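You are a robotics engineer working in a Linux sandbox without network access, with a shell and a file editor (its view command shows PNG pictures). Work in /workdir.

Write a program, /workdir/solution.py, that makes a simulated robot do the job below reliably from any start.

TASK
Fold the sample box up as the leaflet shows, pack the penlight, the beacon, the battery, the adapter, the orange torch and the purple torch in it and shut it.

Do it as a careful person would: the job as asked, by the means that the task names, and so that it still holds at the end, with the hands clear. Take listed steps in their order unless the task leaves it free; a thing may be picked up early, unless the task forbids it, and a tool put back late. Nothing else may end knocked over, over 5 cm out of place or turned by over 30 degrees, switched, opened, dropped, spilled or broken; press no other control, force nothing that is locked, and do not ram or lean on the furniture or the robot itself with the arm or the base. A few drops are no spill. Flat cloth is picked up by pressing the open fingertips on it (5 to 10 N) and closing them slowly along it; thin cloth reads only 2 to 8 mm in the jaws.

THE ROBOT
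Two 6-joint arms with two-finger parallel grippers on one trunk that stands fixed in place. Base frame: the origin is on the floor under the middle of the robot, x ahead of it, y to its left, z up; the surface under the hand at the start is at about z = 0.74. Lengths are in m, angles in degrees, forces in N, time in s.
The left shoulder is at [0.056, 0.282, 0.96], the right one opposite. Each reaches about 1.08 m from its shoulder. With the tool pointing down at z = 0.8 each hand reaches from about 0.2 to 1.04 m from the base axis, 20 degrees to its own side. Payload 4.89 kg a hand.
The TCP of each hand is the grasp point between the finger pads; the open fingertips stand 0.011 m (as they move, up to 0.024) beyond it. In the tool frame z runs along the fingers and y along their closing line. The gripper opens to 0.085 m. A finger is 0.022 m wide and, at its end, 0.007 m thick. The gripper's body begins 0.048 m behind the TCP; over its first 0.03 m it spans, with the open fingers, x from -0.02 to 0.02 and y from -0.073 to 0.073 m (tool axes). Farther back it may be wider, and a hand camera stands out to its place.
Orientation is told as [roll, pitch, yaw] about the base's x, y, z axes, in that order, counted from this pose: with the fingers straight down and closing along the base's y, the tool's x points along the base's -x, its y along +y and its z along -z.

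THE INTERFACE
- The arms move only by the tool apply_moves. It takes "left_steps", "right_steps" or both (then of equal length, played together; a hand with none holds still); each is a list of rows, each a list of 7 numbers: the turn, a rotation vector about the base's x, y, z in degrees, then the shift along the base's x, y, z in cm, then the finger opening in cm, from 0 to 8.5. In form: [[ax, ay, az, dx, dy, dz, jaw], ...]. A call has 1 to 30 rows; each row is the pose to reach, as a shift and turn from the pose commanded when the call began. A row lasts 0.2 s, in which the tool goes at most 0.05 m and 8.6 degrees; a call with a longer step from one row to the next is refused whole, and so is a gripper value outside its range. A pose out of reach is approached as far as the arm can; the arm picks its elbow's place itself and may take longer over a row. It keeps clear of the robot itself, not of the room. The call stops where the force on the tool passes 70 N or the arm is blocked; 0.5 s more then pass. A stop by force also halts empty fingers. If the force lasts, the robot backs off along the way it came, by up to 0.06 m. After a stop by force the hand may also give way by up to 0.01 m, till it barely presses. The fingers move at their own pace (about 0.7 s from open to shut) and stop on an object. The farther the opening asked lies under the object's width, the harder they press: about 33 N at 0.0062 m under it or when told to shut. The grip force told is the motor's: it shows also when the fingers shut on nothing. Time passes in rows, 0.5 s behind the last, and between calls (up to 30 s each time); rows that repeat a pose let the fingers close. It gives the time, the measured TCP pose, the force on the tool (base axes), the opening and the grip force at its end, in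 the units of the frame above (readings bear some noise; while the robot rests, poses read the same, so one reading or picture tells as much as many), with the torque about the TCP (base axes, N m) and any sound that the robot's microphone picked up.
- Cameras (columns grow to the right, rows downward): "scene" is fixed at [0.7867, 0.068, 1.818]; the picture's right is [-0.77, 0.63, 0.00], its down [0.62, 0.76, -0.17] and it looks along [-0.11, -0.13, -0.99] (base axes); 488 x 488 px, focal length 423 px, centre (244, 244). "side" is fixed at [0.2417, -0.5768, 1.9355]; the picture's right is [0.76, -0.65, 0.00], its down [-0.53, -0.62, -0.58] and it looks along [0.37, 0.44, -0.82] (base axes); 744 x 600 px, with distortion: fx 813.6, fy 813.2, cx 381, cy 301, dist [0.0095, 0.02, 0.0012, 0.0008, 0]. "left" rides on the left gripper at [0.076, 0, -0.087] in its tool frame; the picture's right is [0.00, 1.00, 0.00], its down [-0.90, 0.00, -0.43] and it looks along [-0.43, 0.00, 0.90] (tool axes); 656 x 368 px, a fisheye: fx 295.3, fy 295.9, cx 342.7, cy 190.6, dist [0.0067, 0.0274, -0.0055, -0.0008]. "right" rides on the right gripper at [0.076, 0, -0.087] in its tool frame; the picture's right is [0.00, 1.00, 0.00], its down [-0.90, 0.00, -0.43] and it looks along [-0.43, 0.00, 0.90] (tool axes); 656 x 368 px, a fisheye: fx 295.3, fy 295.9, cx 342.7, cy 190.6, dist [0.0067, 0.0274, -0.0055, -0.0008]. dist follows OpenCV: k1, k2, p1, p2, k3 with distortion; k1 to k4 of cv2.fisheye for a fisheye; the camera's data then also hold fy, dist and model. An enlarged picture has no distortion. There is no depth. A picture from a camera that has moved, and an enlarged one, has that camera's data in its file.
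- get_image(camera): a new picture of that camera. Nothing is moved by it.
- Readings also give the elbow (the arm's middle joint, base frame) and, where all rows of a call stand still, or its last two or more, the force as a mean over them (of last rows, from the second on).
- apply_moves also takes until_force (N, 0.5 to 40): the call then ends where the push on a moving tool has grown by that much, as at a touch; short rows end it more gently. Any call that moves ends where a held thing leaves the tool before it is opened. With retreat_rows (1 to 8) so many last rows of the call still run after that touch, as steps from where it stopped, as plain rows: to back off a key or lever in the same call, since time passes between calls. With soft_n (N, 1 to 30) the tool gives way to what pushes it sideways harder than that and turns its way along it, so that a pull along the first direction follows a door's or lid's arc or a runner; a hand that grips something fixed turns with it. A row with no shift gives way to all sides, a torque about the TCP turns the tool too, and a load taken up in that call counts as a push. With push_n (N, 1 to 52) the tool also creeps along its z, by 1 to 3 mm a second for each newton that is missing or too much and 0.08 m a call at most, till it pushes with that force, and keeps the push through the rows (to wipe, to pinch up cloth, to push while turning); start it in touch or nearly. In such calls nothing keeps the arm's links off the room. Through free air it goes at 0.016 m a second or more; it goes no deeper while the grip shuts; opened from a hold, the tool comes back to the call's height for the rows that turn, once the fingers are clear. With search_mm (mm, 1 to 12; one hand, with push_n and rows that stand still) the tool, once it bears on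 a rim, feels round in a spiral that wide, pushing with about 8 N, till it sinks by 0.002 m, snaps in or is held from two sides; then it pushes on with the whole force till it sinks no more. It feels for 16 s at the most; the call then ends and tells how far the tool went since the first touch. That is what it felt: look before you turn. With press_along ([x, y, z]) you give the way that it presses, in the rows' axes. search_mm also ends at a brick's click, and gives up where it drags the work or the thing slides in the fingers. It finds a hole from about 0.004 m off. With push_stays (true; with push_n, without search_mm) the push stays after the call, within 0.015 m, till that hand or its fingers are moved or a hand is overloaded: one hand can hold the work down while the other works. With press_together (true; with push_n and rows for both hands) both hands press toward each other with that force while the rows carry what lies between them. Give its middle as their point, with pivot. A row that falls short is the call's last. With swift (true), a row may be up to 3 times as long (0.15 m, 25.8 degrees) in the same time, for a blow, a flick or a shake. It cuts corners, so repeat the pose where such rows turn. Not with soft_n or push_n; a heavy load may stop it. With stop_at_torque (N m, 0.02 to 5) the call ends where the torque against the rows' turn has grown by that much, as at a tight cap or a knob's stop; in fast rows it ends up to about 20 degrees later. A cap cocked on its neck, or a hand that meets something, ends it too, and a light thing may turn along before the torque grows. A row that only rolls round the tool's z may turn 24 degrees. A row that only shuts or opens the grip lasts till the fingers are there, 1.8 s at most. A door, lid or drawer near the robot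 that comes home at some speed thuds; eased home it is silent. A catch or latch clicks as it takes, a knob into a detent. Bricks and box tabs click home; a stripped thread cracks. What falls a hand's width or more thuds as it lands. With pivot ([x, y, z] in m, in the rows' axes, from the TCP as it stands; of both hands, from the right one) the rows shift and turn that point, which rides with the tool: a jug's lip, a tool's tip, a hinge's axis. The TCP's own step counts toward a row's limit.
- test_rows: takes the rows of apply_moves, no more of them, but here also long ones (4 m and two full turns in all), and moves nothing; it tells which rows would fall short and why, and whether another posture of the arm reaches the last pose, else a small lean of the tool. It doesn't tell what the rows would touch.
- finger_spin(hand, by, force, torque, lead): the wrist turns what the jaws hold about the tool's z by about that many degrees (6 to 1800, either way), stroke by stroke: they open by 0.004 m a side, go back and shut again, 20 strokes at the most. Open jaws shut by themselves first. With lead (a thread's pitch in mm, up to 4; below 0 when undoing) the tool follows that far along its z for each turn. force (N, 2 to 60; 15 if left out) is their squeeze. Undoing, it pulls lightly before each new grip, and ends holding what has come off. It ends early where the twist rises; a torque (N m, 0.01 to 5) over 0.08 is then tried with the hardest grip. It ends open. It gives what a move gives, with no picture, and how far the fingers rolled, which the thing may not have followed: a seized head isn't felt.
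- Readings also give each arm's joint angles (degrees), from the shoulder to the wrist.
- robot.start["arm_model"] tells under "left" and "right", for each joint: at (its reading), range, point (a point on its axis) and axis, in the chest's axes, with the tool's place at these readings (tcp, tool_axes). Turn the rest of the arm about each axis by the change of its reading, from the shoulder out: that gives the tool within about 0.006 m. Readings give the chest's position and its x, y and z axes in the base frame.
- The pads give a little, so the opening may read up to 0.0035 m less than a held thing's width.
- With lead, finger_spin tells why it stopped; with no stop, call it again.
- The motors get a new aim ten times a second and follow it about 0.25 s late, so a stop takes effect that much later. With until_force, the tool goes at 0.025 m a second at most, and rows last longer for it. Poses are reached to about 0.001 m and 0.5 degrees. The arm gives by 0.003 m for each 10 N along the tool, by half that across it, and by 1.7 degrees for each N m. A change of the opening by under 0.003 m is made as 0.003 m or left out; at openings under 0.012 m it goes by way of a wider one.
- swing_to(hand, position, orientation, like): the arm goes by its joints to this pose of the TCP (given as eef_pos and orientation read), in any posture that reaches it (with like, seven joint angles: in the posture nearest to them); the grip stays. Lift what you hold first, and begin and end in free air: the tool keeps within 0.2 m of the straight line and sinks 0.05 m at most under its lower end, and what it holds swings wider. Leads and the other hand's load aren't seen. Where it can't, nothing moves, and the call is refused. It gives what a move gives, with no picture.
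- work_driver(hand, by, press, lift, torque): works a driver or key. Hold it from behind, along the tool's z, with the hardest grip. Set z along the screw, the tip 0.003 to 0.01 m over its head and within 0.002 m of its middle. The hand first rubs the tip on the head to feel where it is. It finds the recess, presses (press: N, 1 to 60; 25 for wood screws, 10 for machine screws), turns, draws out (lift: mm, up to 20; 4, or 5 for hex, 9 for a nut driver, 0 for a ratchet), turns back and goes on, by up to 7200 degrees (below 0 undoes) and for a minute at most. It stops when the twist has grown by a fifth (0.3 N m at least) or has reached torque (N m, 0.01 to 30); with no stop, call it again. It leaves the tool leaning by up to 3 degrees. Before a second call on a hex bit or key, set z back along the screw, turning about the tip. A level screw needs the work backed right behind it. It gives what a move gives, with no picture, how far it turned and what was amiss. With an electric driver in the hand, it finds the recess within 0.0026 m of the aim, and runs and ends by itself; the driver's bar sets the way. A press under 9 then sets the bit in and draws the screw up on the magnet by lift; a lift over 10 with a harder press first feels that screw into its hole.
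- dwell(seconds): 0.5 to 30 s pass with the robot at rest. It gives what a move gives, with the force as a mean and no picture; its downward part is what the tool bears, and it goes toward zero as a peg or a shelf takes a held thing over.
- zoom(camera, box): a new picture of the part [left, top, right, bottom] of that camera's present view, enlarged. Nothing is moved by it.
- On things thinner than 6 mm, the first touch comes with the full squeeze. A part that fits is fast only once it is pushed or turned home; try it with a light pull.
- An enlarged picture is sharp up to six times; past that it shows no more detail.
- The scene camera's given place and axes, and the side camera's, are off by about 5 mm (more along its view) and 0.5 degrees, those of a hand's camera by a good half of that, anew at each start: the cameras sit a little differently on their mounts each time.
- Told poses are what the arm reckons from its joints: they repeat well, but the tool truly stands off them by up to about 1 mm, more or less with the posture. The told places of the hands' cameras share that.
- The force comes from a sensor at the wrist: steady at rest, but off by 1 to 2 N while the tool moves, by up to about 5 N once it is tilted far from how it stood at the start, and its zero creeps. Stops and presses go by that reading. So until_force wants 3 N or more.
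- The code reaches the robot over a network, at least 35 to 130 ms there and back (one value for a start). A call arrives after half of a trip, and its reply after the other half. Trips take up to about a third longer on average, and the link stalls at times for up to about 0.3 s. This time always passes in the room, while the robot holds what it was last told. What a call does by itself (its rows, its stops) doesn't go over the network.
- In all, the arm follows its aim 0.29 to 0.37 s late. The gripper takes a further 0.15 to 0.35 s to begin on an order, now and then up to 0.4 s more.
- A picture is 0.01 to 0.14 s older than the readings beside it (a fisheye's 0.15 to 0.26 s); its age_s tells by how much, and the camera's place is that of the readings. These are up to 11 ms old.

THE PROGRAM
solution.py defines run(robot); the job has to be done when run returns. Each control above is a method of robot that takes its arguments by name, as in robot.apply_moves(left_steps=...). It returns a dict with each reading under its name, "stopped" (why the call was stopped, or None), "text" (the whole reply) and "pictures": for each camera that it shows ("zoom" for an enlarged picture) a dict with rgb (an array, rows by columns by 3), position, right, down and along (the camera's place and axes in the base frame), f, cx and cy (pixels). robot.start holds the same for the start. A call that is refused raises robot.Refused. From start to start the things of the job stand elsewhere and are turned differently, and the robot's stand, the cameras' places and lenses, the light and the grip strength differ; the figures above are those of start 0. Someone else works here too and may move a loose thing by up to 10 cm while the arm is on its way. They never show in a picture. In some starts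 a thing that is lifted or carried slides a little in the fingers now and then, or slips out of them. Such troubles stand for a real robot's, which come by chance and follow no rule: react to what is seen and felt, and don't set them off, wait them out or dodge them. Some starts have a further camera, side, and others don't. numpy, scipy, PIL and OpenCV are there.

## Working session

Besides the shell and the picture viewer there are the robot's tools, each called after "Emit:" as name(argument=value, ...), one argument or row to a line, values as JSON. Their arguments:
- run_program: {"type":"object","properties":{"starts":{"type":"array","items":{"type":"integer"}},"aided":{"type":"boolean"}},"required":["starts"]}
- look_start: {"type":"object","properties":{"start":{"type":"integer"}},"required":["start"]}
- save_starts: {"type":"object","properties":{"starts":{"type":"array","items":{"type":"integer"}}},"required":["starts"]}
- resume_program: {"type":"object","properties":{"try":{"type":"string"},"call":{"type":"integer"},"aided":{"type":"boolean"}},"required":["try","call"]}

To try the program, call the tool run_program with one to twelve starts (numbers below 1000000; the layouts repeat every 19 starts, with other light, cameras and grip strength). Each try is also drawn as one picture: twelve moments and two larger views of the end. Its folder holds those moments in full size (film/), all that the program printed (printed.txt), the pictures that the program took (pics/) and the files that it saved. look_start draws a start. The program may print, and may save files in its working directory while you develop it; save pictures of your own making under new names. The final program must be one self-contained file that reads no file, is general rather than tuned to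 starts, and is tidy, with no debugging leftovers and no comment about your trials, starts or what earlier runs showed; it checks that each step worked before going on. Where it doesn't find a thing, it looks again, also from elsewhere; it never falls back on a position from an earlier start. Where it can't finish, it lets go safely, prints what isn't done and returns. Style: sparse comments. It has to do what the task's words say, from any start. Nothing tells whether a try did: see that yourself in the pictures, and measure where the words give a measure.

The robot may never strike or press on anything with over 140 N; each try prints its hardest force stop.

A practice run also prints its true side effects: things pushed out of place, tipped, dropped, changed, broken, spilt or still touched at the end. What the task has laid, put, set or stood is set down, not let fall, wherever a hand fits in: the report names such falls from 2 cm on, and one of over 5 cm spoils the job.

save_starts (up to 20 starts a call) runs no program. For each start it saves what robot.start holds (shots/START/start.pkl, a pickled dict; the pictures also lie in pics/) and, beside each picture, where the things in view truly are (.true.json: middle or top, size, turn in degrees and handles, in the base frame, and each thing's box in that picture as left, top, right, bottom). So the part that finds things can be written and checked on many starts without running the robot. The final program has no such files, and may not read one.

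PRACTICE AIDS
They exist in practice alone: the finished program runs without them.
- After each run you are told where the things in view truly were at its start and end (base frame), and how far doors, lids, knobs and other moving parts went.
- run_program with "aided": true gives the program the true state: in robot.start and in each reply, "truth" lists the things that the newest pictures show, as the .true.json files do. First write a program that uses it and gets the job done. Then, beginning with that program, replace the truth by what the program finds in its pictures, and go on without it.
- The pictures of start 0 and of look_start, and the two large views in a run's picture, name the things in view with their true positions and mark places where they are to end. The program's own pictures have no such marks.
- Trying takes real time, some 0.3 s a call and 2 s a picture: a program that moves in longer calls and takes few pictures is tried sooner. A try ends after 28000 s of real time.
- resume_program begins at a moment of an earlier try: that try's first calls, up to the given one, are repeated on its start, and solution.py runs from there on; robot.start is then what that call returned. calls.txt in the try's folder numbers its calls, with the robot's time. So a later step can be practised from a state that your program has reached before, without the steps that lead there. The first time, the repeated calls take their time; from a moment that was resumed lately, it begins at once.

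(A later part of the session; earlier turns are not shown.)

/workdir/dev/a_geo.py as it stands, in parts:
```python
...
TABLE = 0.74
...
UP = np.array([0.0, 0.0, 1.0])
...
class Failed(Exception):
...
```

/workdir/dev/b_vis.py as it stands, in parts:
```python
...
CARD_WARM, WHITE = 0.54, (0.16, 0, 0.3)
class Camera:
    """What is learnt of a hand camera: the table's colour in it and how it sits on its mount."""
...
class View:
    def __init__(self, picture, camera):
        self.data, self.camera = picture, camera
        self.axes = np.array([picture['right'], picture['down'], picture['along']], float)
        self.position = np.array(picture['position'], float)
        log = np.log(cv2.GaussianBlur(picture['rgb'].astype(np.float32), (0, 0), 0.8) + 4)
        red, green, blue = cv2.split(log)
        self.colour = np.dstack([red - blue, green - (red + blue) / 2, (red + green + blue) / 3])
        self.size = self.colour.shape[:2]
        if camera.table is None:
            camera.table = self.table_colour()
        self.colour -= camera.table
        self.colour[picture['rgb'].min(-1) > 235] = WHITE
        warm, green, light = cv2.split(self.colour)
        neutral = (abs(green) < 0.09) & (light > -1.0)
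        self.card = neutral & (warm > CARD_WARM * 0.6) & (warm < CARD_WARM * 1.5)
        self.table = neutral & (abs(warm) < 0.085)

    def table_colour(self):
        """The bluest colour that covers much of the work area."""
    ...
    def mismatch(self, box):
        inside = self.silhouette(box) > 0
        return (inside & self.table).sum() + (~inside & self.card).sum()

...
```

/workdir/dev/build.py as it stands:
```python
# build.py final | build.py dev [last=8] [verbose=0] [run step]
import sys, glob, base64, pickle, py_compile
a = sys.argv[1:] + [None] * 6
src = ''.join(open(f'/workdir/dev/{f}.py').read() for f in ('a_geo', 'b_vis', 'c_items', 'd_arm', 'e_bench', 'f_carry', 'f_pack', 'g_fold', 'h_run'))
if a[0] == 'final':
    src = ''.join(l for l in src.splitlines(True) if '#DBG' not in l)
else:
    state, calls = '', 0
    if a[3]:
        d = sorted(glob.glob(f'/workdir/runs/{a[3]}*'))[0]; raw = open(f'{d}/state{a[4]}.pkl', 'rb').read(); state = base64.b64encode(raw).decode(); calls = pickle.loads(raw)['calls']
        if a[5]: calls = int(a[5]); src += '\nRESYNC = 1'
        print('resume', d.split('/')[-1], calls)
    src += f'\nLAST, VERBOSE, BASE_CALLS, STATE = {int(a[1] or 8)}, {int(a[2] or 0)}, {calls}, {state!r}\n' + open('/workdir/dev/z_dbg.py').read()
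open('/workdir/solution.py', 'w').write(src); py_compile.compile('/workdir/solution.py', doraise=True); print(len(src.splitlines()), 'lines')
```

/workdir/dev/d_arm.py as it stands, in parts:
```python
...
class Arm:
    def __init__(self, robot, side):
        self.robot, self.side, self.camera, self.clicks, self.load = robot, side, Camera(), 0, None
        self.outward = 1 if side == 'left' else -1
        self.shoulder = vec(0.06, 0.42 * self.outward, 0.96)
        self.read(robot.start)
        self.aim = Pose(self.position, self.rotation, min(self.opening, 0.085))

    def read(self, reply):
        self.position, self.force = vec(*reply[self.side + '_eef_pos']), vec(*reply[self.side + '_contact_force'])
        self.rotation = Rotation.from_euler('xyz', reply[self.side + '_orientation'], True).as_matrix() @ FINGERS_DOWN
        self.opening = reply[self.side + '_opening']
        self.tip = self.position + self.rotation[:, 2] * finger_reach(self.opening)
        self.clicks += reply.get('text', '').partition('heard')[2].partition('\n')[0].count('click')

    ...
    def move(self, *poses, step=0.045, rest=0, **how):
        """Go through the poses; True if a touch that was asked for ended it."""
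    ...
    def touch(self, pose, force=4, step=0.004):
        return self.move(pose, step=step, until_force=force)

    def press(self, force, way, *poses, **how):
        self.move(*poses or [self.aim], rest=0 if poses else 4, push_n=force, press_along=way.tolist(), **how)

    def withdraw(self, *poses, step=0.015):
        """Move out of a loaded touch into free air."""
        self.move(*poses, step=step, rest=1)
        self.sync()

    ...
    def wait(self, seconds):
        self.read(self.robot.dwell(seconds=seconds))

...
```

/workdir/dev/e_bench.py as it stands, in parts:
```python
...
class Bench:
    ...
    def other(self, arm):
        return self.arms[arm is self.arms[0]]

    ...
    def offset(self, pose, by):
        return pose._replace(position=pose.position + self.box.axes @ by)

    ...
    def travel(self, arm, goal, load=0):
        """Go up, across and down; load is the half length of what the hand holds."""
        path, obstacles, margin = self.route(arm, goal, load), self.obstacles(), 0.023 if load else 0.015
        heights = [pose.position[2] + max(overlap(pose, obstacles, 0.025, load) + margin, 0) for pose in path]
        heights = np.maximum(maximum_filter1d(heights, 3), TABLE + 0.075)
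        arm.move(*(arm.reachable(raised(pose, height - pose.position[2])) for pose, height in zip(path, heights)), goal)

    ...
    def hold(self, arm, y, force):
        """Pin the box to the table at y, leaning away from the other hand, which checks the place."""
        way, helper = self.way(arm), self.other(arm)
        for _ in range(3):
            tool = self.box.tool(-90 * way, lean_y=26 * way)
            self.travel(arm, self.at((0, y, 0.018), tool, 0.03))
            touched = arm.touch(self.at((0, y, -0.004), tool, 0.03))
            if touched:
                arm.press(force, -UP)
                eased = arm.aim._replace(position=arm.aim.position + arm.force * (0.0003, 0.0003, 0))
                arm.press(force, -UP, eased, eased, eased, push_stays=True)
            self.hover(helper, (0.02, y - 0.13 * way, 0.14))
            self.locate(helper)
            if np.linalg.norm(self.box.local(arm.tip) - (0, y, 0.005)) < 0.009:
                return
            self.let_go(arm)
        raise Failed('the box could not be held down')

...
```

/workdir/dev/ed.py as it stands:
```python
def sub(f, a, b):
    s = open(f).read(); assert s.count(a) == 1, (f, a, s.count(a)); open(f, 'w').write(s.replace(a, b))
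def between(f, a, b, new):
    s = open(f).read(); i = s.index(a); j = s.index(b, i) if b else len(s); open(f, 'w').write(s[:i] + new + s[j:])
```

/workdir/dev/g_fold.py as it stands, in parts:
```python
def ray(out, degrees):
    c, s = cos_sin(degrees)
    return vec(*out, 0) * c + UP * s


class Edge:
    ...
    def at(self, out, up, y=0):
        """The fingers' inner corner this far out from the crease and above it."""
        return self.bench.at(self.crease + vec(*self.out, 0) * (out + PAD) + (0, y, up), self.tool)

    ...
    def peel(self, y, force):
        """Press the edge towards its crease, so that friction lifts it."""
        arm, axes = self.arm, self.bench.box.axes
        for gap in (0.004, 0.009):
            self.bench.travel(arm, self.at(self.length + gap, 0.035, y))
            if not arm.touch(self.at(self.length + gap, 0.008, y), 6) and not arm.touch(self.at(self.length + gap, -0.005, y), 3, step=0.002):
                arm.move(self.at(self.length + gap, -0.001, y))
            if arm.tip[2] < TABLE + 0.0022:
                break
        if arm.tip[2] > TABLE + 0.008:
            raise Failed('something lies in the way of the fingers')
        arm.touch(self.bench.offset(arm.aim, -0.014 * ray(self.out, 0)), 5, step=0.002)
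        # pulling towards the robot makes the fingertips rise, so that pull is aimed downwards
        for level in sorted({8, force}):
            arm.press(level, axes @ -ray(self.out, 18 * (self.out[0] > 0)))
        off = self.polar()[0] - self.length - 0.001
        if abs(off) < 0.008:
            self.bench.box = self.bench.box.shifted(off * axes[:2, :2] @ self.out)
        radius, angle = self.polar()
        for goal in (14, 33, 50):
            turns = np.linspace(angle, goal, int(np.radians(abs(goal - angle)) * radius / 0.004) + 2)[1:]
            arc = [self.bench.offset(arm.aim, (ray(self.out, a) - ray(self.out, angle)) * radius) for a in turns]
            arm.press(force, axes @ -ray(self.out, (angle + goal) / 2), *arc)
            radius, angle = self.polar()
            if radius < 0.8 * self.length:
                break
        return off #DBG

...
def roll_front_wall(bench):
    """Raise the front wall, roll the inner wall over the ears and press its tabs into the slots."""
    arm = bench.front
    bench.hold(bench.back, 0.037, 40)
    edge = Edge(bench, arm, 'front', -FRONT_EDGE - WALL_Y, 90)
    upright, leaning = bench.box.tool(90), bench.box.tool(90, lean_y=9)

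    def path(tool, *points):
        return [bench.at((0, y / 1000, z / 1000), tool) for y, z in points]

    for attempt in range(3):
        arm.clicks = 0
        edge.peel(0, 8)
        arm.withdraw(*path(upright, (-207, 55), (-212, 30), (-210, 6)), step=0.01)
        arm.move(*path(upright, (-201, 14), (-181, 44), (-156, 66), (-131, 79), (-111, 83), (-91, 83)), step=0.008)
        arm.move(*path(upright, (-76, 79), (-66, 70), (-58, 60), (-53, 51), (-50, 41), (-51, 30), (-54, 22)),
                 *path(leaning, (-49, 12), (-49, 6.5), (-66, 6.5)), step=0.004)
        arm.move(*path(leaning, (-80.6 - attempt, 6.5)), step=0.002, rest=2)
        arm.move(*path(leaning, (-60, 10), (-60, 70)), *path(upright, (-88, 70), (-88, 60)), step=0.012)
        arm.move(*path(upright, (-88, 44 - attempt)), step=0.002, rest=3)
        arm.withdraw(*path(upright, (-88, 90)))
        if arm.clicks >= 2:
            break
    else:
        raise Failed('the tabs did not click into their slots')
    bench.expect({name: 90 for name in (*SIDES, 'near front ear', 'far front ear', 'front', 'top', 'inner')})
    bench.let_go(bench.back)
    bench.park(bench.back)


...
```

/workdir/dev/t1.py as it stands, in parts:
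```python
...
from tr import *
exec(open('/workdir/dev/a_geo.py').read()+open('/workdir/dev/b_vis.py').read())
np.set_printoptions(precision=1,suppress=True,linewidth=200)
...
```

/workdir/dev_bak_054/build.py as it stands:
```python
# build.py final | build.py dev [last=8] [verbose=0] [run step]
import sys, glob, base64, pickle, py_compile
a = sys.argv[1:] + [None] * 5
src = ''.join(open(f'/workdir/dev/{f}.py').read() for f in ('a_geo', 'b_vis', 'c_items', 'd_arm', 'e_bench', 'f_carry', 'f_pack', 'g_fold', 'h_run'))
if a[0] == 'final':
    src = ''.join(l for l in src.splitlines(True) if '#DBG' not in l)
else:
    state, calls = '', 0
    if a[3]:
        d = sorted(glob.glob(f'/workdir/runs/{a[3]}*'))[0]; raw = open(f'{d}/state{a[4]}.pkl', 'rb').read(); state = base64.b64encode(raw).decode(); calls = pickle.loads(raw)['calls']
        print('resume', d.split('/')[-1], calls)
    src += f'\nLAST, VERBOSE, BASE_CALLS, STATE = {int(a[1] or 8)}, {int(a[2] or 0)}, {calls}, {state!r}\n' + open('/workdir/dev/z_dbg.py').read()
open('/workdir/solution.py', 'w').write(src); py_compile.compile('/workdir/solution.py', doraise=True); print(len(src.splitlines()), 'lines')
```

```bash
cd /workdir/runs; python3 - <<'E'
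import glob,re,collections
C=collections.Counter()
for r in sorted(glob.glob('0[45]*')):
    try: L=open(r+'/log.txt').read().split('\n')
    except: continue
    st=''
    for l in L:
        if ' == ' in l: st=l.split(' == ')[1][0]
        if 'heard' in l: C[st,l.split('] ')[1][:50]]+=1
print(C)
E
cd ../dev; python3 - <<'E'
from ed import *
sub('b_vis.py', """        self.table = neutral & (abs(warm) < 0.085)
""", """        self.table = neutral & (abs(warm) < 0.085)
        self.beyond = neutral & (warm < CARD_WARM * 0.55)
""")
sub('b_vis.py', "(inside & self.table).sum()", "(inside & self.beyond).sum()")
sub('e_bench.py', """                arm.press(force, -UP)
                eased = arm.aim._replace(position=arm.aim.position + arm.force * (0.0003, 0.0003, 0))
                arm.press(force, -UP, eased, eased, eased, push_stays=True)
""", """                arm.press(force, -UP)
                arm.pin(force)
""")
sub('e_bench.py', "            touched = arm.touch(self.at((0, y, -0.004), tool, 0.03))\n            if touched:\n", "            if arm.touch(self.at((0, y, -0.004), tool, 0.03)):\n")
sub('d_arm.py', """    def withdraw(self""", """    def pin(self, force=None, pull=0):
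        \"\"\"Stay pressing down, and pull sideways with no more than is asked.\"\"\"
        self.wait(0.5)
        self.pin_force = force or self.pin_force
        eased = self.aim._replace(position=self.aim.position + (self.force + pull) * (0.0006, 0.0004, 0))
        self.press(self.pin_force, -UP, eased, eased, eased, push_stays=True)

    def withdraw(self""")
sub('d_arm.py', "        self.robot, self.side, self.camera, self.clicks, self.load = robot, side, Camera(), 0, None\n", "        self.robot, self.side, self.camera = robot, side, Camera()\n        self.clicks, self.load, self.pin_force = 0, None, 0\n")
between('g_fold.py', "        for gap in (0.004, 0.009):", "        # pulling towards", """        self.bench.other(arm).pin(pull=0.3 * force * axes @ ray(self.out, 0))
        for gap in (0.004, 0.009):
            above, near, below, level = (self.at(self.length + gap, up, y) for up in (0.035, 0.008, -0.005, -0.001))
            self.bench.travel(arm, above)
            if not arm.touch(near, 6) and not arm.touch(below, 3, step=0.002):
                arm.move(level)
            if arm.tip[2] < TABLE + 0.0022:
                break
        if arm.tip[2] > TABLE + 0.008:
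            raise Failed('something lies in the way of the fingers')
        if not arm.touch(self.bench.offset(arm.aim, -(gap + 0.011) * ray(self.out, 0)), 5, step=0.002):
            return 0 #DBG
            return
""")
sub('g_fold.py', """        arm.move(*path(leaning, (-80.6 - attempt, 6.5)), step=0.002, rest=2)
        arm.move(*path(leaning, (-60, 10), (-60, 70)), *path(upright""", """        for _ in range(2):
            arm.move(*path(leaning, (-66, 6.5), (-80.6 - attempt, 6.5)), step=0.002, rest=2)
            arm.move(*path(leaning, (-60, 6.5)), step=0.006)
        arm.move(*path(leaning, (-60, 70)), *path(upright""")
sub('g_fold.py', "        arm.clicks = 0\n", "")
E
cat ed.py; sed -n 24,58p g_fold.py
```

```text
Counter({('4', 'heard: click, click'): 36, ('7', 'heard: thud'): 2, ('1', 'heard: thud'): 2})
def sub(f, a, b):
    s = open(f).read(); assert s.count(a) == 1, (f, a, s.count(a)); open(f, 'w').write(s.replace(a, b))
def between(f, a, b, new):
    s = open(f).read(); i = s.index(a); j = s.index(b, i) if b else len(s); open(f, 'w').write(s[:i] + new + s[j:])

    def peel(self, y, force):
        """Press the edge towards its crease, so that friction lifts it."""
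        arm, axes = self.arm, self.bench.box.axes
        self.bench.other(arm).pin(pull=0.3 * force * axes @ ray(self.out, 0))
        for gap in (0.004, 0.009):
            above, near, below, level = (self.at(self.length + gap, up, y) for up in (0.035, 0.008, -0.005, -0.001))
            self.bench.travel(arm, above)
            if not arm.touch(near, 6) and not arm.touch(below, 3, step=0.002):
                arm.move(level)
            if arm.tip[2] < TABLE + 0.0022:
                break
        if arm.tip[2] > TABLE + 0.008:
            raise Failed('something lies in the way of the fingers')
        if not arm.touch(self.bench.offset(arm.aim, -(gap + 0.011) * ray(self.out, 0)), 5, step=0.002):
            return 0 #DBG
            return
        # pulling towards the robot makes the fingertips rise, so that pull is aimed downwards
        for level in sorted({8, force}):
            arm.press(level, axes @ -ray(self.out, 18 * (self.out[0] > 0)))
        off = self.polar()[0] - self.length - 0.001
        if abs(off) < 0.008:
            self.bench.box = self.bench.box.shifted(off * axes[:2, :2] @ self.out)
        radius, angle = self.polar()
        for goal in (14, 33, 50):
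            turns = np.linspace(angle, goal, int(np.radians(abs(goal - angle)) * radius / 0.004) + 2)[1:]
            arc = [self.bench.offset(arm.aim, (ray(self.out, a) - ray(self.out, angle)) * radius) for a in turns]
            arm.press(force, axes @ -ray(self.out, (angle + goal) / 2), *arc)
            radius, angle = self.polar()
            if radius < 0.8 * self.length:
                break
        return off #DBG

    def against(self, angle, y):
        """The fingers against the panel's outer face when it stands at this angle."""
```

```bash
cd /workdir/dev; sed -i "s/^_wrap(Edge, 'peel'.*/_wrap(Edge, 'peel', lambda out, e, *a: P('peel edge %.1f end %.1f\/%.0f' % (out * 1e3, (e.polar()[0] - e.length) * 1e3, e.polar()[1])))/" z_dbg.py; python3 build.py dev 8 1
```

```text
1591 lines
```

Emit:
run_program(
  starts=[31,32,33,34,35,36,37,38,39,40,41,45],
  aided=true,
)

```text
start 31: the program ran to its end; ended at 918 s after 455 calls; force stops 0; side effects: none; picture: runs/063_start31/film.png
truly, at the start (base frame, m): sample box middle [0.833, 0.017, 0.741], turned 174.0 degrees; penlight middle [0.594, 0.262, 0.749], turned -65.0 degrees; sample box inside top [0.833, 0.015, 0.743], turned 174.0 degrees; beacon middle [0.857, 0.293, 0.753], turned -135.0 degrees; battery middle [0.67, 0.259, 0.748], turned 176.0 degrees; adapter middle [1.003, -0.288, 0.751], turned 92.0 degrees; torch middle [0.606, -0.407, 0.751], turned -13.0 degrees; torch middle [0.864, -0.373, 0.751], turned -27.0 degrees; sample box right lid wing middle [0.71, -0.202, 0.741], turned to 0.0 degrees (shut 90.0, open 0.0); sample box lid flap middle [0.8, -0.315, 0.741], turned to 0.0 degrees (shut 90.0, open 0.0); sample box right front ear middle [0.734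, 0.145, 0.741], turned to -0.0 degrees (shut 90.0, open 0.0); sample box lid middle [0.811, -0.209, 0.741], turned to 0.0 degrees (shut 90.0, open 0.0); sample box right back ear middle [0.711, -0.087, 0.741], turned to 0.0 degrees (shut 90.0, open 0.0); sample box inner wall middle [0.85, 0.188, 0.741], turned to 0.0 degrees (shut 90.0, open 0.0); sample box wall top middle [0.847, 0.16, 0.741], turned to -0.0 degrees (shut 90.0, open 0.0); sample box front wall middle [0.845, 0.133, 0.741], turned to -0.0 degrees (shut 90.0, open 0.0)
truly, at the end (base frame, m): sample box middle [0.732, 0.064, 0.741], turned 175.0 degrees; penlight middle [0.722, -0.001, 0.752], turned -5.0 degrees; sample box inside top [0.732, 0.062, 0.743], turned 175.0 degrees; beacon middle [0.746, 0.114, 0.756], turned 130.0 degrees; battery middle [0.775, 0.079, 0.751], turned 178.0 degrees; adapter middle [0.703, 0.09, 0.754], turned -5.0 degrees; torch middle [0.689, 0.042, 0.754], turned -3.0 degrees; torch middle [0.763, 0.034, 0.754], turned -1.0 degrees; sample box wall top middle [0.74, 0.152, 0.791], turned to 87.9 degrees (shut 90.0, open 0.0); sample box front wall middle [0.74, 0.155, 0.766], turned to 89.4 degrees (shut 90.0, open 0.0); sample box right front ear middle [0.683, 0.157, 0.766], turned to 89.6 degrees (shut 90.0, open 0.0); sample box inner wall middle [0.739, 0.148, 0.767], turned to 91.3 degrees (shut 90.0, open 0.0); sample box lid flap middle [0.739, 0.143, 0.77], turned to 87.1 degrees (shut 90.0, open 0.0); sample box left front ear middle [0.797, 0.146, 0.766], turned to 89.6 degrees (shut 90.0, open 0.0); sample box lid middle [0.731, 0.057, 0.79], turned to 92.6 degrees (shut 90.0, open 0.0); sample box right lid wing middle [0.651, 0.067, 0.771], turned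 to 93.1 degrees (shut 90.0, open 0.0)
truly, parts that move: sample box right lid wing turns from 90 (shut) to 0 (open) degrees: 0 at the start, 0 to 156.1 on the way, 93.1 at the end; sample box lid flap turns from 90 (shut) to 0 (open) degrees: 0 at the start, 0 to 102.9 on the way, 87.1 at the end; sample box right front ear turns from 90 (shut) to 0 (open) degrees: -0 at the start, -77.1 to 152 on the way, 89.6 at the end; sample box lid turns from 90 (shut) to 0 (open) degrees: 0 at the start, -0.4 to 92.6 on the way, 92.6 at the end; sample box right back ear turns from 90 (shut) to 0 (open) degrees: 0 at the start, -77 to 158 on the way, 90.1 at the end; sample box inner wall turns from 90 (shut) to 0 (open) degrees: 0 at the start, 0 to 104.3 on the way, 91.3 at the end; sample box wall top turns from 90 (shut) to 0 (open) degrees: -0 at the start, -0 to 97.5 on the way, 87.9 at the end; sample box front wall turns from 90 (shut) to 0 (open) degrees: -0 at the start, -0 to 90.4 on the way, 89.4 at the end
done

start 32: the program ran to its end; ended at 797 s after 403 calls; force stops 0; side effects: none; picture: runs/063_start32/film.png
truly, at the start (base frame, m): sample box middle [0.696, 0.013, 0.741], turned -18.0 degrees; penlight middle [0.639, 0.394, 0.749], turned -23.0 degrees; sample box inside top [0.696, 0.014, 0.743], turned -18.0 degrees; beacon middle [0.905, 0.109, 0.753], turned 83.0 degrees; battery middle [0.929, 0.362, 0.748], turned -21.0 degrees; adapter middle [0.87, -0.182, 0.751], turned -12.0 degrees; torch middle [0.663, -0.265, 0.751], turned -18.0 degrees; torch middle [0.607, -0.349, 0.751], turned 28.0 degrees; sample box left lid wing middle [0.669, 0.263, 0.741], turned to 0.0 degrees (shut 90.0, open 0.0); sample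 box lid middle [0.764, 0.229, 0.741], turned to 0.0 degrees (shut 90.0, open 0.0); sample box left back ear middle [0.625, 0.156, 0.741], turned to 0.0 degrees (shut 90.0, open 0.0); sample box back wall middle [0.731, 0.123, 0.741], turned to -0.0 degrees (shut 90.0, open 0.0); sample box lid flap middle [0.797, 0.331, 0.741], turned to 0.0 degrees (shut 90.0, open 0.0); sample box right lid wing middle [0.862, 0.202, 0.741], turned to 0.0 degrees (shut 90.0, open 0.0); sample box right back ear middle [0.836, 0.089, 0.741], turned to 0.0 degrees (shut 90.0, open 0.0); sample box left side middle [0.59, 0.046, 0.741], turned to 0.0 degrees (shut 90.0, open 0.0)
truly, at the end (base frame, m): sample box middle [0.697, 0.01, 0.741], turned -17.0 degrees; penlight middle [0.714, 0.076, 0.752], turned -18.0 degrees; sample box inside top [0.697, 0.012, 0.743], turned -17.0 degrees; beacon middle [0.691, -0.042, 0.756], turned -25.0 degrees; battery middle [0.736, -0.021, 0.751], turned -19.0 degrees; adapter middle [0.663, -0.002, 0.754], turned -18.0 degrees; torch middle [0.665, 0.047, 0.754], turned -15.0 degrees; torch middle [0.736, 0.023, 0.754], turned -13.0 degrees; sample box wall top middle [0.671, -0.075, 0.791], turned to 87.6 degrees (shut 90.0, open 0.0); sample box front wall middle [0.67, -0.078, 0.766], turned to 89.4 degrees (shut 90.0, open 0.0); sample box left front ear middle [0.616, -0.058, 0.766], turned to 89.6 degrees (shut 90.0, open 0.0); sample box inner wall middle [0.672, -0.071, 0.767], turned to 91.5 degrees (shut 90.0, open 0.0); sample box lid flap middle [0.673, -0.067, 0.77], turned to 86.9 degrees (shut 90.0, open 0.0); sample box right front ear middle [0.725, -0.091, 0.766], turned to 89.6 degrees (shut 90.0, open 0.0); sample box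 lid middle [0.699, 0.017, 0.79], turned to 92.7 degrees (shut 90.0, open 0.0); sample box left lid wing middle [0.62, 0.038, 0.771], turned to 92.8 degrees (shut 90.0, open 0.0)
truly, parts that move: sample box left lid wing turns from 90 (shut) to 0 (open) degrees: 0 at the start, 0 to 155.7 on the way, 92.8 at the end; sample box lid turns from 90 (shut) to 0 (open) degrees: 0 at the start, -0.3 to 92.7 on the way, 92.7 at the end; sample box left back ear turns from 90 (shut) to 0 (open) degrees: 0 at the start, -76.2 to 158.6 on the way, 94.4 at the end; sample box back wall turns from 90 (shut) to 0 (open) degrees: -0 at the start, -0.2 to 90.6 on the way, 87.4 at the end; sample box lid flap turns from 90 (shut) to 0 (open) degrees: 0 at the start, 0 to 104.1 on the way, 86.9 at the end; sample box right lid wing turns from 90 (shut) to 0 (open) degrees: 0 at the start, 0 to 153.8 on the way, 91.6 at the end; sample box right back ear turns from 90 (shut) to 0 (open) degrees: 0 at the start, -73 to 156.9 on the way, 93 at the end; sample box left side turns from 90 (shut) to 0 (open) degrees: 0 at the start, 0 to 160.1 on the way, 90 at the end
done

start 33: the program ran to its end; ended at 784 s after 387 calls; force stops 0; side effects: none; picture: runs/063_start33/film.png
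truly, at the start (base frame, m): sample box middle [0.636, -0.134, 0.741], turned -1.0 degrees; penlight middle [0.89, 0.328, 0.749], turned -140.0 degrees; sample box inside top [0.636, -0.133, 0.743], turned -1.0 degrees; beacon middle [0.666, 0.362, 0.753], turned -137.0 degrees; battery middle [0.657, 0.279, 0.748], turned 159.0 degrees; adapter middle [0.867, -0.291, 0.751], turned 99.0 degrees; torch middle [0.561, -0.383, 0.751], turned -42.0 degrees; torch middle [0.788, -0.4, 0.751], turned -2.0 degrees; sample box lid flap middle [0.641, 0.199, 0.741], turned to 0.0 degrees (shut 90.0, open 0.0); sample box inner wall middle [0.633, -0.306, 0.741], turned to 0.0 degrees (shut 90.0, open 0.0); sample box wall top middle [0.633, -0.279, 0.741], turned to -0.0 degrees (shut 90.0, open 0.0); sample box left front ear middle [0.522, -0.25, 0.741], turned to -0.0 degrees (shut 90.0, open 0.0); sample box front wall middle [0.633, -0.251, 0.741], turned to -0.0 degrees (shut 90.0, open 0.0); sample box lid middle [0.639, 0.093, 0.741], turned to 0.0 degrees (shut 90.0, open 0.0); sample box left lid wing middle [0.538, 0.098, 0.741], turned to 0.0 degrees (shut 90.0, open 0.0); sample box right lid wing middle [0.741, 0.094, 0.741], turned to 0.0 degrees (shut 90.0, open 0.0)
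truly, at the end (base frame, m): sample box middle [0.635, -0.134, 0.741], turned 1.0 degrees; penlight middle [0.634, -0.068, 0.752], turned -177.0 degrees; sample box inside top [0.635, -0.132, 0.743], turned 1.0 degrees; beacon middle [0.647, -0.185, 0.756], turned 134.0 degrees; battery middle [0.678, -0.15, 0.751], turned 179.0 degrees; torch middle [0.595, -0.11, 0.754], turned 4.0 degrees; torch middle [0.669, -0.109, 0.754], turned 3.0 degrees; sample box wall top middle [0.636, -0.222, 0.791], turned to 88.2 degrees (shut 90.0, open 0.0); sample box front wall middle [0.636, -0.226, 0.766], turned to 89.4 degrees (shut 90.0, open 0.0); sample box left front ear middle [0.579, -0.223, 0.766], turned to 89.6 degrees (shut 90.0, open 0.0); sample box inner wall middle [0.636, -0.218, 0.767], turned to 90.9 degrees (shut 90.0, open 0.0); sample box lid flap middle [0.636, -0.214, 0.77], turned to 86.9 degrees (shut 90.0, open 0.0); sample box right front ear middle [0.693, -0.222, 0.766], turned to 89.6 degrees (shut 90.0, open 0.0); sample box lid middle [0.635, -0.127, 0.79], turned to 92.7 degrees (shut 90.0, open 0.0); sample box left lid wing middle [0.554, -0.131, 0.771], turned to 93.2 degrees (shut 90.0, open 0.0); sample box left side middle [0.549, -0.135, 0.766], turned to 90.4 degrees (shut 90.0, open 0.0)
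truly, parts that move: sample box lid flap turns from 90 (shut) to 0 (open) degrees: 0 at the start, 0 to 103.3 on the way, 86.9 at the end; sample box inner wall turns from 90 (shut) to 0 (open) degrees: 0 at the start, 0 to 105.3 on the way, 90.9 at the end; sample box wall top turns from 90 (shut) to 0 (open) degrees: -0 at the start, -0 to 97.7 on the way, 88.2 at the end; sample box left front ear turns from 90 (shut) to 0 (open) degrees: -0 at the start, -76.7 to 156 on the way, 89.6 at the end; sample box front wall turns from 90 (shut) to 0 (open) degrees: -0 at the start, -0 to 90.6 on the way, 89.4 at the end; sample box lid turns from 90 (shut) to 0 (open) degrees: 0 at the start, -0.3 to 92.7 on the way, 92.7 at the end; sample box left lid wing turns from 90 (shut) to 0 (open) degrees: 0 at the start, 0 to 156.2 on the way, 93.2 at the end; sample box right lid wing turns from 90 (shut) to 0 (open) degrees: 0 at the start, 0 to 154.1 on the way, 91.7 at the end
done

start 34: the program ran to its end; ended at 814 s after 411 calls; force stops 0; side effects: none; picture: runs/063_start34/film.png
truly, at the start (base frame, m): sample box middle [0.743, -0.067, 0.741], turned 18.0 degrees; penlight middle [0.816, 0.341, 0.749], turned 121.0 degrees; sample box inside top [0.742, -0.066, 0.743], turned 18.0 degrees; beacon middle [0.889, 0.145, 0.753], turned 0.0 degrees; battery middle [0.657, 0.352, 0.748], turned -178.0 degrees; adapter middle [0.773, -0.317, 0.751], turned 176.0 degrees; torch middle [0.613, -0.281, 0.751], turned -6.0 degrees; torch middle [0.825, -0.394, 0.751], turned -4.0 degrees; sample box lid flap middle [0.639, 0.25, 0.741], turned to 0.0 degrees (shut 90.0, open 0.0); sample box lid middle [0.672, 0.149, 0.741], turned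 to 0.0 degrees (shut 90.0, open 0.0); sample box left lid wing middle [0.575, 0.12, 0.741], turned to 0.0 degrees (shut 90.0, open 0.0); sample box left front ear middle [0.674, -0.214, 0.741], turned to -0.0 degrees (shut 90.0, open 0.0); sample box right lid wing middle [0.767, 0.183, 0.741], turned to 0.0 degrees (shut 90.0, open 0.0); sample box inner wall middle [0.796, -0.231, 0.741], turned to 0.0 degrees (shut 90.0, open 0.0); sample box back wall middle [0.706, 0.043, 0.741], turned to -0.0 degrees (shut 90.0, open 0.0); sample box wall top middle [0.787, -0.205, 0.741], turned to -0.0 degrees (shut 90.0, open 0.0)
truly, at the end (base frame, m): sample box middle [0.728, -0.066, 0.741], turned 19.0 degrees; penlight middle [0.704, -0.006, 0.752], turned -161.0 degrees; sample box inside top [0.727, -0.065, 0.743], turned 19.0 degrees; beacon middle [0.755, -0.111, 0.756], turned -71.0 degrees; battery middle [0.774, -0.07, 0.751], turned -164.0 degrees; adapter middle [0.69, -0.102, 0.754], turned -162.0 degrees; torch middle [0.683, -0.056, 0.754], turned 22.0 degrees; torch middle [0.755, -0.033, 0.754], turned 22.0 degrees; sample box wall top middle [0.756, -0.15, 0.791], turned to 87.7 degrees (shut 90.0, open 0.0); sample box front wall middle [0.757, -0.153, 0.766], turned to 89.4 degrees (shut 90.0, open 0.0); sample box left front ear middle [0.702, -0.169, 0.766], turned to 89.6 degrees (shut 90.0, open 0.0); sample box inner wall middle [0.755, -0.147, 0.767], turned to 91.5 degrees (shut 90.0, open 0.0); sample box lid flap middle [0.754, -0.142, 0.77], turned to 86.9 degrees (shut 90.0, open 0.0); sample box right front ear middle [0.81, -0.132, 0.766], turned to 89.6 degrees (shut 90.0, open 0.0); sample box lid middle [0.726, -0.06, 0.79], turned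 to 92.8 degrees (shut 90.0, open 0.0); sample box left lid wing middle [0.65, -0.089, 0.771], turned to 93.2 degrees (shut 90.0, open 0.0)
truly, parts that move: sample box lid flap turns from 90 (shut) to 0 (open) degrees: 0 at the start, 0 to 103.3 on the way, 86.9 at the end; sample box lid turns from 90 (shut) to 0 (open) degrees: 0 at the start, -0.3 to 92.8 on the way, 92.8 at the end; sample box left lid wing turns from 90 (shut) to 0 (open) degrees: 0 at the start, 0 to 156.3 on the way, 93.2 at the end; sample box left front ear turns from 90 (shut) to 0 (open) degrees: -0 at the start, -77 to 147.7 on the way, 89.6 at the end; sample box right lid wing turns from 90 (shut) to 0 (open) degrees: 0 at the start, 0 to 155.8 on the way, 92.9 at the end; sample box inner wall turns from 90 (shut) to 0 (open) degrees: 0 at the start, 0 to 105.5 on the way, 91.5 at the end; sample box back wall turns from 90 (shut) to 0 (open) degrees: -0 at the start, -0.2 to 90.6 on the way, 87.5 at the end; sample box wall top turns from 90 (shut) to 0 (open) degrees: -0 at the start, -0 to 97.4 on the way, 87.7 at the end
done

start 35: the program ran to its end; ended at 844 s after 431 calls; force stops 0; side effects: none; picture: runs/063_start35/film.png
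truly, at the start (base frame, m): sample box middle [0.669, -0.096, 0.741], turned 21.0 degrees; penlight middle [0.915, 0.254, 0.749], turned -90.0 degrees; sample box inside top [0.668, -0.095, 0.743], turned 21.0 degrees; beacon middle [0.844, 0.279, 0.753], turned 169.0 degrees; battery middle [0.733, 0.291, 0.748], turned 98.0 degrees; adapter middle [0.823, -0.353, 0.751], turned 179.0 degrees; torch middle [0.686, -0.319, 0.751], turned 2.0 degrees; torch middle [0.789, -0.432, 0.751], turned 1.0 degrees; sample box right lid wing middle [0.681, 0.155, 0.741], turned to 0.0 degrees (shut 90.0, open 0.0); sample box lid middle [0.587, 0.116, 0.741], turned to 0.0 degrees (shut 90.0, open 0.0); sample box lid flap middle [0.549, 0.215, 0.741], turned to 0.0 degrees (shut 90.0, open 0.0); sample box right back ear middle [0.731, 0.051, 0.741], turned to 0.0 degrees (shut 90.0, open 0.0); sample box back wall middle [0.627, 0.012, 0.741], turned to -0.0 degrees (shut 90.0, open 0.0); sample box inner wall middle [0.73, -0.257, 0.741], turned to -0.0 degrees (shut 90.0, open 0.0); sample box left front ear middle [0.607, -0.246, 0.741], turned to -0.0 degrees (shut 90.0, open 0.0); sample box left lid wing middle [0.492, 0.083, 0.741], turned to 0.0 degrees (shut 90.0, open 0.0)
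truly, at the end (base frame, m): sample box middle [0.671, -0.097, 0.741], turned 22.0 degrees; penlight middle [0.641, -0.036, 0.752], turned 22.0 degrees; sample box inside top [0.67, -0.095, 0.743], turned 22.0 degrees; beacon middle [0.7, -0.143, 0.756], turned 101.0 degrees; battery middle [0.715, -0.098, 0.751], turned -159.0 degrees; adapter middle [0.637, -0.133, 0.754], turned -159.0 degrees; torch middle [0.626, -0.089, 0.754], turned 26.0 degrees; torch middle [0.692, -0.062, 0.754], turned 25.0 degrees; sample box wall top middle [0.704, -0.179, 0.791], turned to 85.7 degrees (shut 90.0, open 0.0); sample box front wall middle [0.705, -0.182, 0.766], turned to 89.4 degrees (shut 90.0, open 0.0); sample box left front ear middle [0.65, -0.2, 0.766], turned to 89.6 degrees (shut 90.0, open 0.0); sample box inner wall middle [0.702, -0.176, 0.767], turned to 93.4 degrees (shut 90.0, open 0.0); sample box lid flap middle [0.7, -0.172, 0.77], turned to 86.9 degrees (shut 90.0, open 0.0); sample box right front ear middle [0.757, -0.158, 0.766], turned to 89.6 degrees (shut 90.0, open 0.0); sample box lid middle [0.668, -0.09, 0.79], turned to 92.7 degrees (shut 90.0, open 0.0); sample box left lid wing middle [0.594, -0.123, 0.771], turned to 93.4 degrees (shut 90.0, open 0.0)
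truly, parts that move: sample box right lid wing turns from 90 (shut) to 0 (open) degrees: 0 at the start, 0 to 155.3 on the way, 92.5 at the end; sample box lid turns from 90 (shut) to 0 (open) degrees: 0 at the start, -0.3 to 92.7 on the way, 92.7 at the end; sample box lid flap turns from 90 (shut) to 0 (open) degrees: 0 at the start, 0 to 105 on the way, 86.9 at the end; sample box right back ear turns from 90 (shut) to 0 (open) degrees: 0 at the start, -71.8 to 156.9 on the way, 93.1 at the end; sample box back wall turns from 90 (shut) to 0 (open) degrees: -0 at the start, -0.2 to 90.6 on the way, 87.5 at the end; sample box inner wall turns from 90 (shut) to 0 (open) degrees: -0 at the start, -0 to 108.7 on the way, 93.4 at the end; sample box left front ear turns from 90 (shut) to 0 (open) degrees: -0 at the start, -76.4 to 152 on the way, 89.6 at the end; sample box left lid wing turns from 90 (shut) to 0 (open) degrees: 0 at the start, 0 to 156.6 on the way, 93.4 at the end
done

start 36: the program ran to its end; ended at 823 s after 415 calls; force stops 0; side effects: none; picture: runs/063_start36/film.png
truly, at the start (base frame, m): sample box middle [0.717, -0.151, 0.741], turned 16.0 degrees; penlight middle [0.704, 0.267, 0.749], turned 131.0 degrees; sample box inside top [0.717, -0.149, 0.743], turned 16.0 degrees; beacon middle [0.537, 0.17, 0.753], turned 56.0 degrees; battery middle [0.853, 0.232, 0.748], turned -115.0 degrees; adapter middle [0.621, -0.538, 0.751], turned 105.0 degrees; torch middle [0.586, -0.365, 0.751], turned 11.0 degrees; torch middle [0.687, -0.443, 0.751], turned -15.0 degrees; sample box lid flap middle [0.628, 0.171, 0.741], turned to -0.0 degrees (shut 90.0, open 0.0); sample box right lid wing middle [0.753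, 0.098, 0.741], turned to 0.0 degrees (shut 90.0, open 0.0); sample box lid middle [0.656, 0.068, 0.741], turned to -0.0 degrees (shut 90.0, open 0.0); sample box left lid wing middle [0.558, 0.044, 0.741], turned to 0.0 degrees (shut 90.0, open 0.0); sample box right back ear middle [0.793, -0.01, 0.741], turned to 0.0 degrees (shut 90.0, open 0.0); sample box back wall middle [0.686, -0.039, 0.741], turned to 0.0 degrees (shut 90.0, open 0.0); sample box left front ear middle [0.641, -0.294, 0.741], turned to -0.0 degrees (shut 90.0, open 0.0); sample box left side middle [0.61, -0.181, 0.741], turned to 0.0 degrees (shut 90.0, open 0.0)
truly, at the end (base frame, m): sample box middle [0.709, -0.134, 0.741], turned 16.0 degrees; penlight middle [0.689, -0.071, 0.752], turned -163.0 degrees; sample box inside top [0.709, -0.132, 0.743], turned 16.0 degrees; beacon middle [0.733, -0.183, 0.756], turned -18.0 degrees; battery middle [0.754, -0.14, 0.751], turned -165.0 degrees; adapter middle [0.683, -0.163, 0.754], turned 15.0 degrees; torch middle [0.662, -0.121, 0.754], turned 17.0 degrees; torch middle [0.735, -0.101, 0.754], turned 17.0 degrees; sample box wall top middle [0.733, -0.219, 0.791], turned to 87.9 degrees (shut 90.0, open 0.0); sample box front wall middle [0.734, -0.222, 0.766], turned to 89.4 degrees (shut 90.0, open 0.0); sample box left front ear middle [0.678, -0.234, 0.766], turned to 89.6 degrees (shut 90.0, open 0.0); sample box inner wall middle [0.732, -0.215, 0.767], turned to 91.3 degrees (shut 90.0, open 0.0); sample box lid flap middle [0.731, -0.211, 0.768], turned to 86.6 degrees (shut 90.0, open 0.0); sample box right front ear middle [0.788, -0.204, 0.766], turned to 89.6 degrees (shut 90.0, open 0.0); sample box lid middle [0.707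, -0.127, 0.79], turned to 93.1 degrees (shut 90.0, open 0.0); sample box left side middle [0.626, -0.157, 0.766], turned to 90.0 degrees (shut 90.0, open 0.0)
truly, parts that move: sample box lid flap turns from 90 (shut) to 0 (open) degrees: -0 at the start, -0 to 105 on the way, 86.6 at the end; sample box right lid wing turns from 90 (shut) to 0 (open) degrees: 0 at the start, 0 to 154.9 on the way, 92.3 at the end; sample box lid turns from 90 (shut) to 0 (open) degrees: -0 at the start, -0.3 to 93.1 on the way, 93.1 at the end; sample box left lid wing turns from 90 (shut) to 0 (open) degrees: 0 at the start, 0 to 157 on the way, 93.6 at the end; sample box right back ear turns from 90 (shut) to 0 (open) degrees: 0 at the start, -71.5 to 158 on the way, 94.1 at the end; sample box back wall turns from 90 (shut) to 0 (open) degrees: 0 at the start, -0.2 to 90.6 on the way, 87.5 at the end; sample box left front ear turns from 90 (shut) to 0 (open) degrees: -0 at the start, -76.2 to 149.5 on the way, 89.6 at the end; sample box left side turns from 90 (shut) to 0 (open) degrees: 0 at the start, 0 to 160.1 on the way, 90 at the end
done

start 37: the program ran to its end; ended at 838 s after 425 calls; force stops 0; side effects: none; picture: runs/063_start37/film.png
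truly, at the start (base frame, m): sample box middle [0.74, -0.105, 0.741], turned 27.0 degrees; penlight middle [0.848, 0.186, 0.749], turned 67.0 degrees; sample box inside top [0.739, -0.104, 0.743], turned 27.0 degrees; beacon middle [0.971, 0.262, 0.753], turned -6.0 degrees; battery middle [0.592, 0.334, 0.748], turned -156.0 degrees; adapter middle [0.881, -0.337, 0.751], turned 179.0 degrees; torch middle [0.61, -0.342, 0.751], turned 6.0 degrees; torch middle [0.689, -0.432, 0.751], turned 20.0 degrees; sample box lid flap middle [0.591, 0.193, 0.741], turned to 0.0 degrees (shut 90.0, open 0.0); sample box left lid wing middle [0.546, 0.055, 0.741], turned to 0.0 degrees (shut 90.0, open 0.0); sample box lid middle [0.638, 0.098, 0.741], turned to 0.0 degrees (shut 90.0, open 0.0); sample box left front ear middle [0.693, -0.26, 0.741], turned to -0.0 degrees (shut 90.0, open 0.0); sample box right lid wing middle [0.727, 0.146, 0.741], turned to 0.0 degrees (shut 90.0, open 0.0); sample box inner wall middle [0.817, -0.259, 0.741], turned to 0.0 degrees (shut 90.0, open 0.0); sample box wall top middle [0.805, -0.234, 0.741], turned to -0.0 degrees (shut 90.0, open 0.0); sample box front wall middle [0.792, -0.209, 0.741], turned to -0.0 degrees (shut 90.0, open 0.0)
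truly, at the end (base frame, m): sample box middle [0.73, -0.096, 0.741], turned 27.0 degrees; penlight middle [0.701, -0.037, 0.752], turned -153.0 degrees; sample box inside top [0.729, -0.095, 0.743], turned 27.0 degrees; beacon middle [0.763, -0.137, 0.756], turned -39.0 degrees; battery middle [0.776, -0.094, 0.751], turned -154.0 degrees; adapter middle [0.701, -0.135, 0.754], turned -154.0 degrees; torch middle [0.683, -0.093, 0.754], turned 28.0 degrees; torch middle [0.749, -0.058, 0.754], turned 28.0 degrees; sample box wall top middle [0.77, -0.175, 0.791], turned to 88.1 degrees (shut 90.0, open 0.0); sample box front wall middle [0.772, -0.178, 0.766], turned to 89.4 degrees (shut 90.0, open 0.0); sample box left front ear middle [0.719, -0.201, 0.766], turned to 89.6 degrees (shut 90.0, open 0.0); sample box inner wall middle [0.768, -0.172, 0.767], turned to 91.1 degrees (shut 90.0, open 0.0); sample box lid flap middle [0.766, -0.168, 0.769], turned to 86.7 degrees (shut 90.0, open 0.0); sample box right front ear middle [0.821, -0.149, 0.766], turned to 89.6 degrees (shut 90.0, open 0.0); sample box lid middle [0.727, -0.09, 0.79], turned to 93.0 degrees (shut 90.0, open 0.0); sample box left side middle [0.653, -0.135, 0.766], turned to 90.0 degrees (shut 90.0, open 0.0)
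truly, parts that move: sample box lid flap turns from 90 (shut) to 0 (open) degrees: 0 at the start, 0 to 102.5 on the way, 86.7 at the end; sample box left lid wing turns from 90 (shut) to 0 (open) degrees: 0 at the start, 0 to 157 on the way, 93.6 at the end; sample box lid turns from 90 (shut) to 0 (open) degrees: 0 at the start, -0.3 to 93 on the way, 93 at the end; sample box left front ear turns from 90 (shut) to 0 (open) degrees: -0 at the start, -76.5 to 149 on the way, 89.6 at the end; sample box right lid wing turns from 90 (shut) to 0 (open) degrees: 0 at the start, 0 to 157.5 on the way, 93.9 at the end; sample box inner wall turns from 90 (shut) to 0 (open) degrees: 0 at the start, 0 to 105.2 on the way, 91.1 at the end; sample box wall top turns from 90 (shut) to 0 (open) degrees: -0 at the start, -0 to 97.4 on the way, 88.1 at the end; sample box front wall turns from 90 (shut) to 0 (open) degrees: -0 at the start, -0 to 90.4 on the way, 89.4 at the end
done

start 38: the program ran to its end; ended at 948 s after 482 calls; force stops 0; side effects: none; picture: runs/063_start38/film.png
truly, at the start (base frame, m): sample box middle [0.8, -0.042, 0.741], turned 7.0 degrees; penlight middle [0.579, 0.196, 0.749], turned -118.0 degrees; sample box inside top [0.8, -0.04, 0.743], turned 7.0 degrees; beacon middle [0.918, 0.212, 0.753], turned 97.0 degrees; battery middle [0.7, 0.375, 0.748], turned -42.0 degrees; adapter middle [0.718, -0.4, 0.751], turned -104.0 degrees; torch middle [0.652, -0.242, 0.751], turned -15.0 degrees; torch middle [0.754, -0.304, 0.751], turned -12.0 degrees; sample box left lid wing middle [0.673, 0.176, 0.741], turned to 0.0 degrees (shut 90.0, open 0.0); sample box left front ear middle [0.704, -0.171, 0.741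], turned to -0.0 degrees (shut 90.0, open 0.0); sample box inner wall middle [0.82, -0.212, 0.741], turned to -0.0 degrees (shut 90.0, open 0.0); sample box left back ear middle [0.677, 0.061, 0.741], turned to 0.0 degrees (shut 90.0, open 0.0); sample box wall top middle [0.817, -0.185, 0.741], turned to -0.0 degrees (shut 90.0, open 0.0); sample box lid middle [0.774, 0.184, 0.741], turned to 0.0 degrees (shut 90.0, open 0.0); red gear middle [0.635, -0.625, 0.752], turned -90.0 degrees; sample box lid flap middle [0.762, 0.29, 0.741], turned to 0.0 degrees (shut 90.0, open 0.0)
truly, at the end (base frame, m): sample box middle [0.746, -0.085, 0.741], turned 8.0 degrees; penlight middle [0.737, -0.02, 0.752], turned -171.0 degrees; sample box inside top [0.746, -0.084, 0.743], turned 8.0 degrees; beacon middle [0.764, -0.137, 0.756], turned 15.0 degrees; battery middle [0.794, -0.097, 0.751], turned 7.0 degrees; adapter middle [0.702, -0.113, 0.754], turned -174.0 degrees; torch middle [0.703, -0.067, 0.754], turned 9.0 degrees; torch middle [0.777, -0.056, 0.754], turned 10.0 degrees; sample box wall top middle [0.758, -0.173, 0.791], turned to 87.4 degrees (shut 90.0, open 0.0); sample box front wall middle [0.759, -0.176, 0.766], turned to 89.4 degrees (shut 90.0, open 0.0); sample box left front ear middle [0.701, -0.18, 0.766], turned to 89.6 degrees (shut 90.0, open 0.0); sample box inner wall middle [0.758, -0.169, 0.767], turned to 91.7 degrees (shut 90.0, open 0.0); sample box lid flap middle [0.757, -0.165, 0.769], turned to 86.9 degrees (shut 90.0, open 0.0); sample box right front ear middle [0.815, -0.165, 0.766], turned to 89.6 degrees (shut 90.0, open 0.0); short cell middle [0.795, -0.6, 0.748], turned 10.0 degrees; white gear middle [0.715, -0.635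, 0.746], turned -90.0 degrees
truly, parts that move: sample box left lid wing turns from 90 (shut) to 0 (open) degrees: 0 at the start, 0 to 156.7 on the way, 93.4 at the end; sample box left front ear turns from 90 (shut) to 0 (open) degrees: -0 at the start, -75.1 to 153.2 on the way, 89.6 at the end; sample box inner wall turns from 90 (shut) to 0 (open) degrees: -0 at the start, -0 to 102.7 on the way, 91.7 at the end; sample box left back ear turns from 90 (shut) to 0 (open) degrees: 0 at the start, -75.1 to 158.7 on the way, 94.4 at the end; sample box wall top turns from 90 (shut) to 0 (open) degrees: -0 at the start, -0 to 97.5 on the way, 87.4 at the end; sample box lid turns from 90 (shut) to 0 (open) degrees: 0 at the start, -0.5 to 92.8 on the way, 92.8 at the end; sample box lid flap turns from 90 (shut) to 0 (open) degrees: 0 at the start, 0 to 104.4 on the way, 86.9 at the end; sample box right lid wing turns from 90 (shut) to 0 (open) degrees: -0 at the start, -0 to 155.1 on the way, 92.4 at the end
done

start 39: the program ran to its end; ended at 759 s after 389 calls; force stops 0; side effects: none; picture: runs/063_start39/film.png
truly, at the start (base frame, m): sample box middle [0.62, -0.182, 0.741], turned -5.0 degrees; penlight middle [0.651, 0.302, 0.749], turned -40.0 degrees; sample box inside top [0.62, -0.18, 0.743], turned -5.0 degrees; beacon middle [0.884, 0.322, 0.753], turned 3.0 degrees; battery middle [0.758, 0.243, 0.748], turned -129.0 degrees; adapter middle [0.814, -0.505, 0.751], turned -67.0 degrees; torch middle [0.543, -0.462, 0.751], turned -17.0 degrees; torch middle [0.645, -0.481, 0.751], turned -20.0 degrees; sample box lid flap middle [0.648, 0.15, 0.741], turned to 0.0 degrees (shut 90.0, open 0.0); sample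 box lid middle [0.639, 0.044, 0.741], turned to 0.0 degrees (shut 90.0, open 0.0); sample box left lid wing middle [0.539, 0.056, 0.741], turned to 0.0 degrees (shut 90.0, open 0.0); sample box inner wall middle [0.606, -0.353, 0.741], turned to 0.0 degrees (shut 90.0, open 0.0); sample box wall top middle [0.608, -0.326, 0.741], turned to -0.0 degrees (shut 90.0, open 0.0); sample box right lid wing middle [0.74, 0.039, 0.741], turned to 0.0 degrees (shut 90.0, open 0.0); sample box right front ear middle [0.721, -0.309, 0.741], turned to -0.0 degrees (shut 90.0, open 0.0); sample box front wall middle [0.61, -0.298, 0.741], turned to -0.0 degrees (shut 90.0, open 0.0)
truly, at the end (base frame, m): sample box middle [0.62, -0.181, 0.741], turned -4.0 degrees; penlight middle [0.623, -0.113, 0.752], turned -4.0 degrees; sample box inside top [0.62, -0.179, 0.743], turned -4.0 degrees; beacon middle [0.628, -0.232, 0.756], turned -90.0 degrees; battery middle [0.66, -0.2, 0.751], turned 175.0 degrees; adapter middle [0.572, -0.198, 0.754], turned 173.0 degrees; torch middle [0.581, -0.153, 0.754], turned 0.0 degrees; torch middle [0.656, -0.159, 0.754], turned 2.0 degrees; sample box wall top middle [0.614, -0.269, 0.791], turned to 88.6 degrees (shut 90.0, open 0.0); sample box front wall middle [0.614, -0.273, 0.766], turned to 89.4 degrees (shut 90.0, open 0.0); sample box left front ear middle [0.557, -0.265, 0.766], turned to 89.6 degrees (shut 90.0, open 0.0); sample box inner wall middle [0.614, -0.265, 0.767], turned to 90.6 degrees (shut 90.0, open 0.0); sample box lid flap middle [0.614, -0.261, 0.769], turned to 86.6 degrees (shut 90.0, open 0.0); sample box right front ear middle [0.671, -0.273, 0.766], turned to 89.6 degrees (shut 90.0, open 0.0); sample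 box lid middle [0.62, -0.174, 0.79], turned to 93.1 degrees (shut 90.0, open 0.0); sample box left side middle [0.533, -0.175, 0.766], turned to 90.1 degrees (shut 90.0, open 0.0)
truly, parts that move: sample box lid flap turns from 90 (shut) to 0 (open) degrees: 0 at the start, 0 to 104.7 on the way, 86.6 at the end; sample box lid turns from 90 (shut) to 0 (open) degrees: 0 at the start, -0.3 to 93.1 on the way, 93.1 at the end; sample box left lid wing turns from 90 (shut) to 0 (open) degrees: 0 at the start, 0 to 154.9 on the way, 92.3 at the end; sample box inner wall turns from 90 (shut) to 0 (open) degrees: 0 at the start, 0 to 104.7 on the way, 90.6 at the end; sample box wall top turns from 90 (shut) to 0 (open) degrees: -0 at the start, -0 to 97.6 on the way, 88.6 at the end; sample box right lid wing turns from 90 (shut) to 0 (open) degrees: 0 at the start, 0 to 155.9 on the way, 92.8 at the end; sample box right front ear turns from 90 (shut) to 0 (open) degrees: -0 at the start, -73.1 to 140.7 on the way, 89.6 at the end; sample box front wall turns from 90 (shut) to 0 (open) degrees: -0 at the start, -0 to 90.4 on the way, 89.4 at the end
done

start 40: the program ran to its end; ended at 896 s after 388 calls; force stops 0; side effects: none; picture: runs/063_start40/film.png
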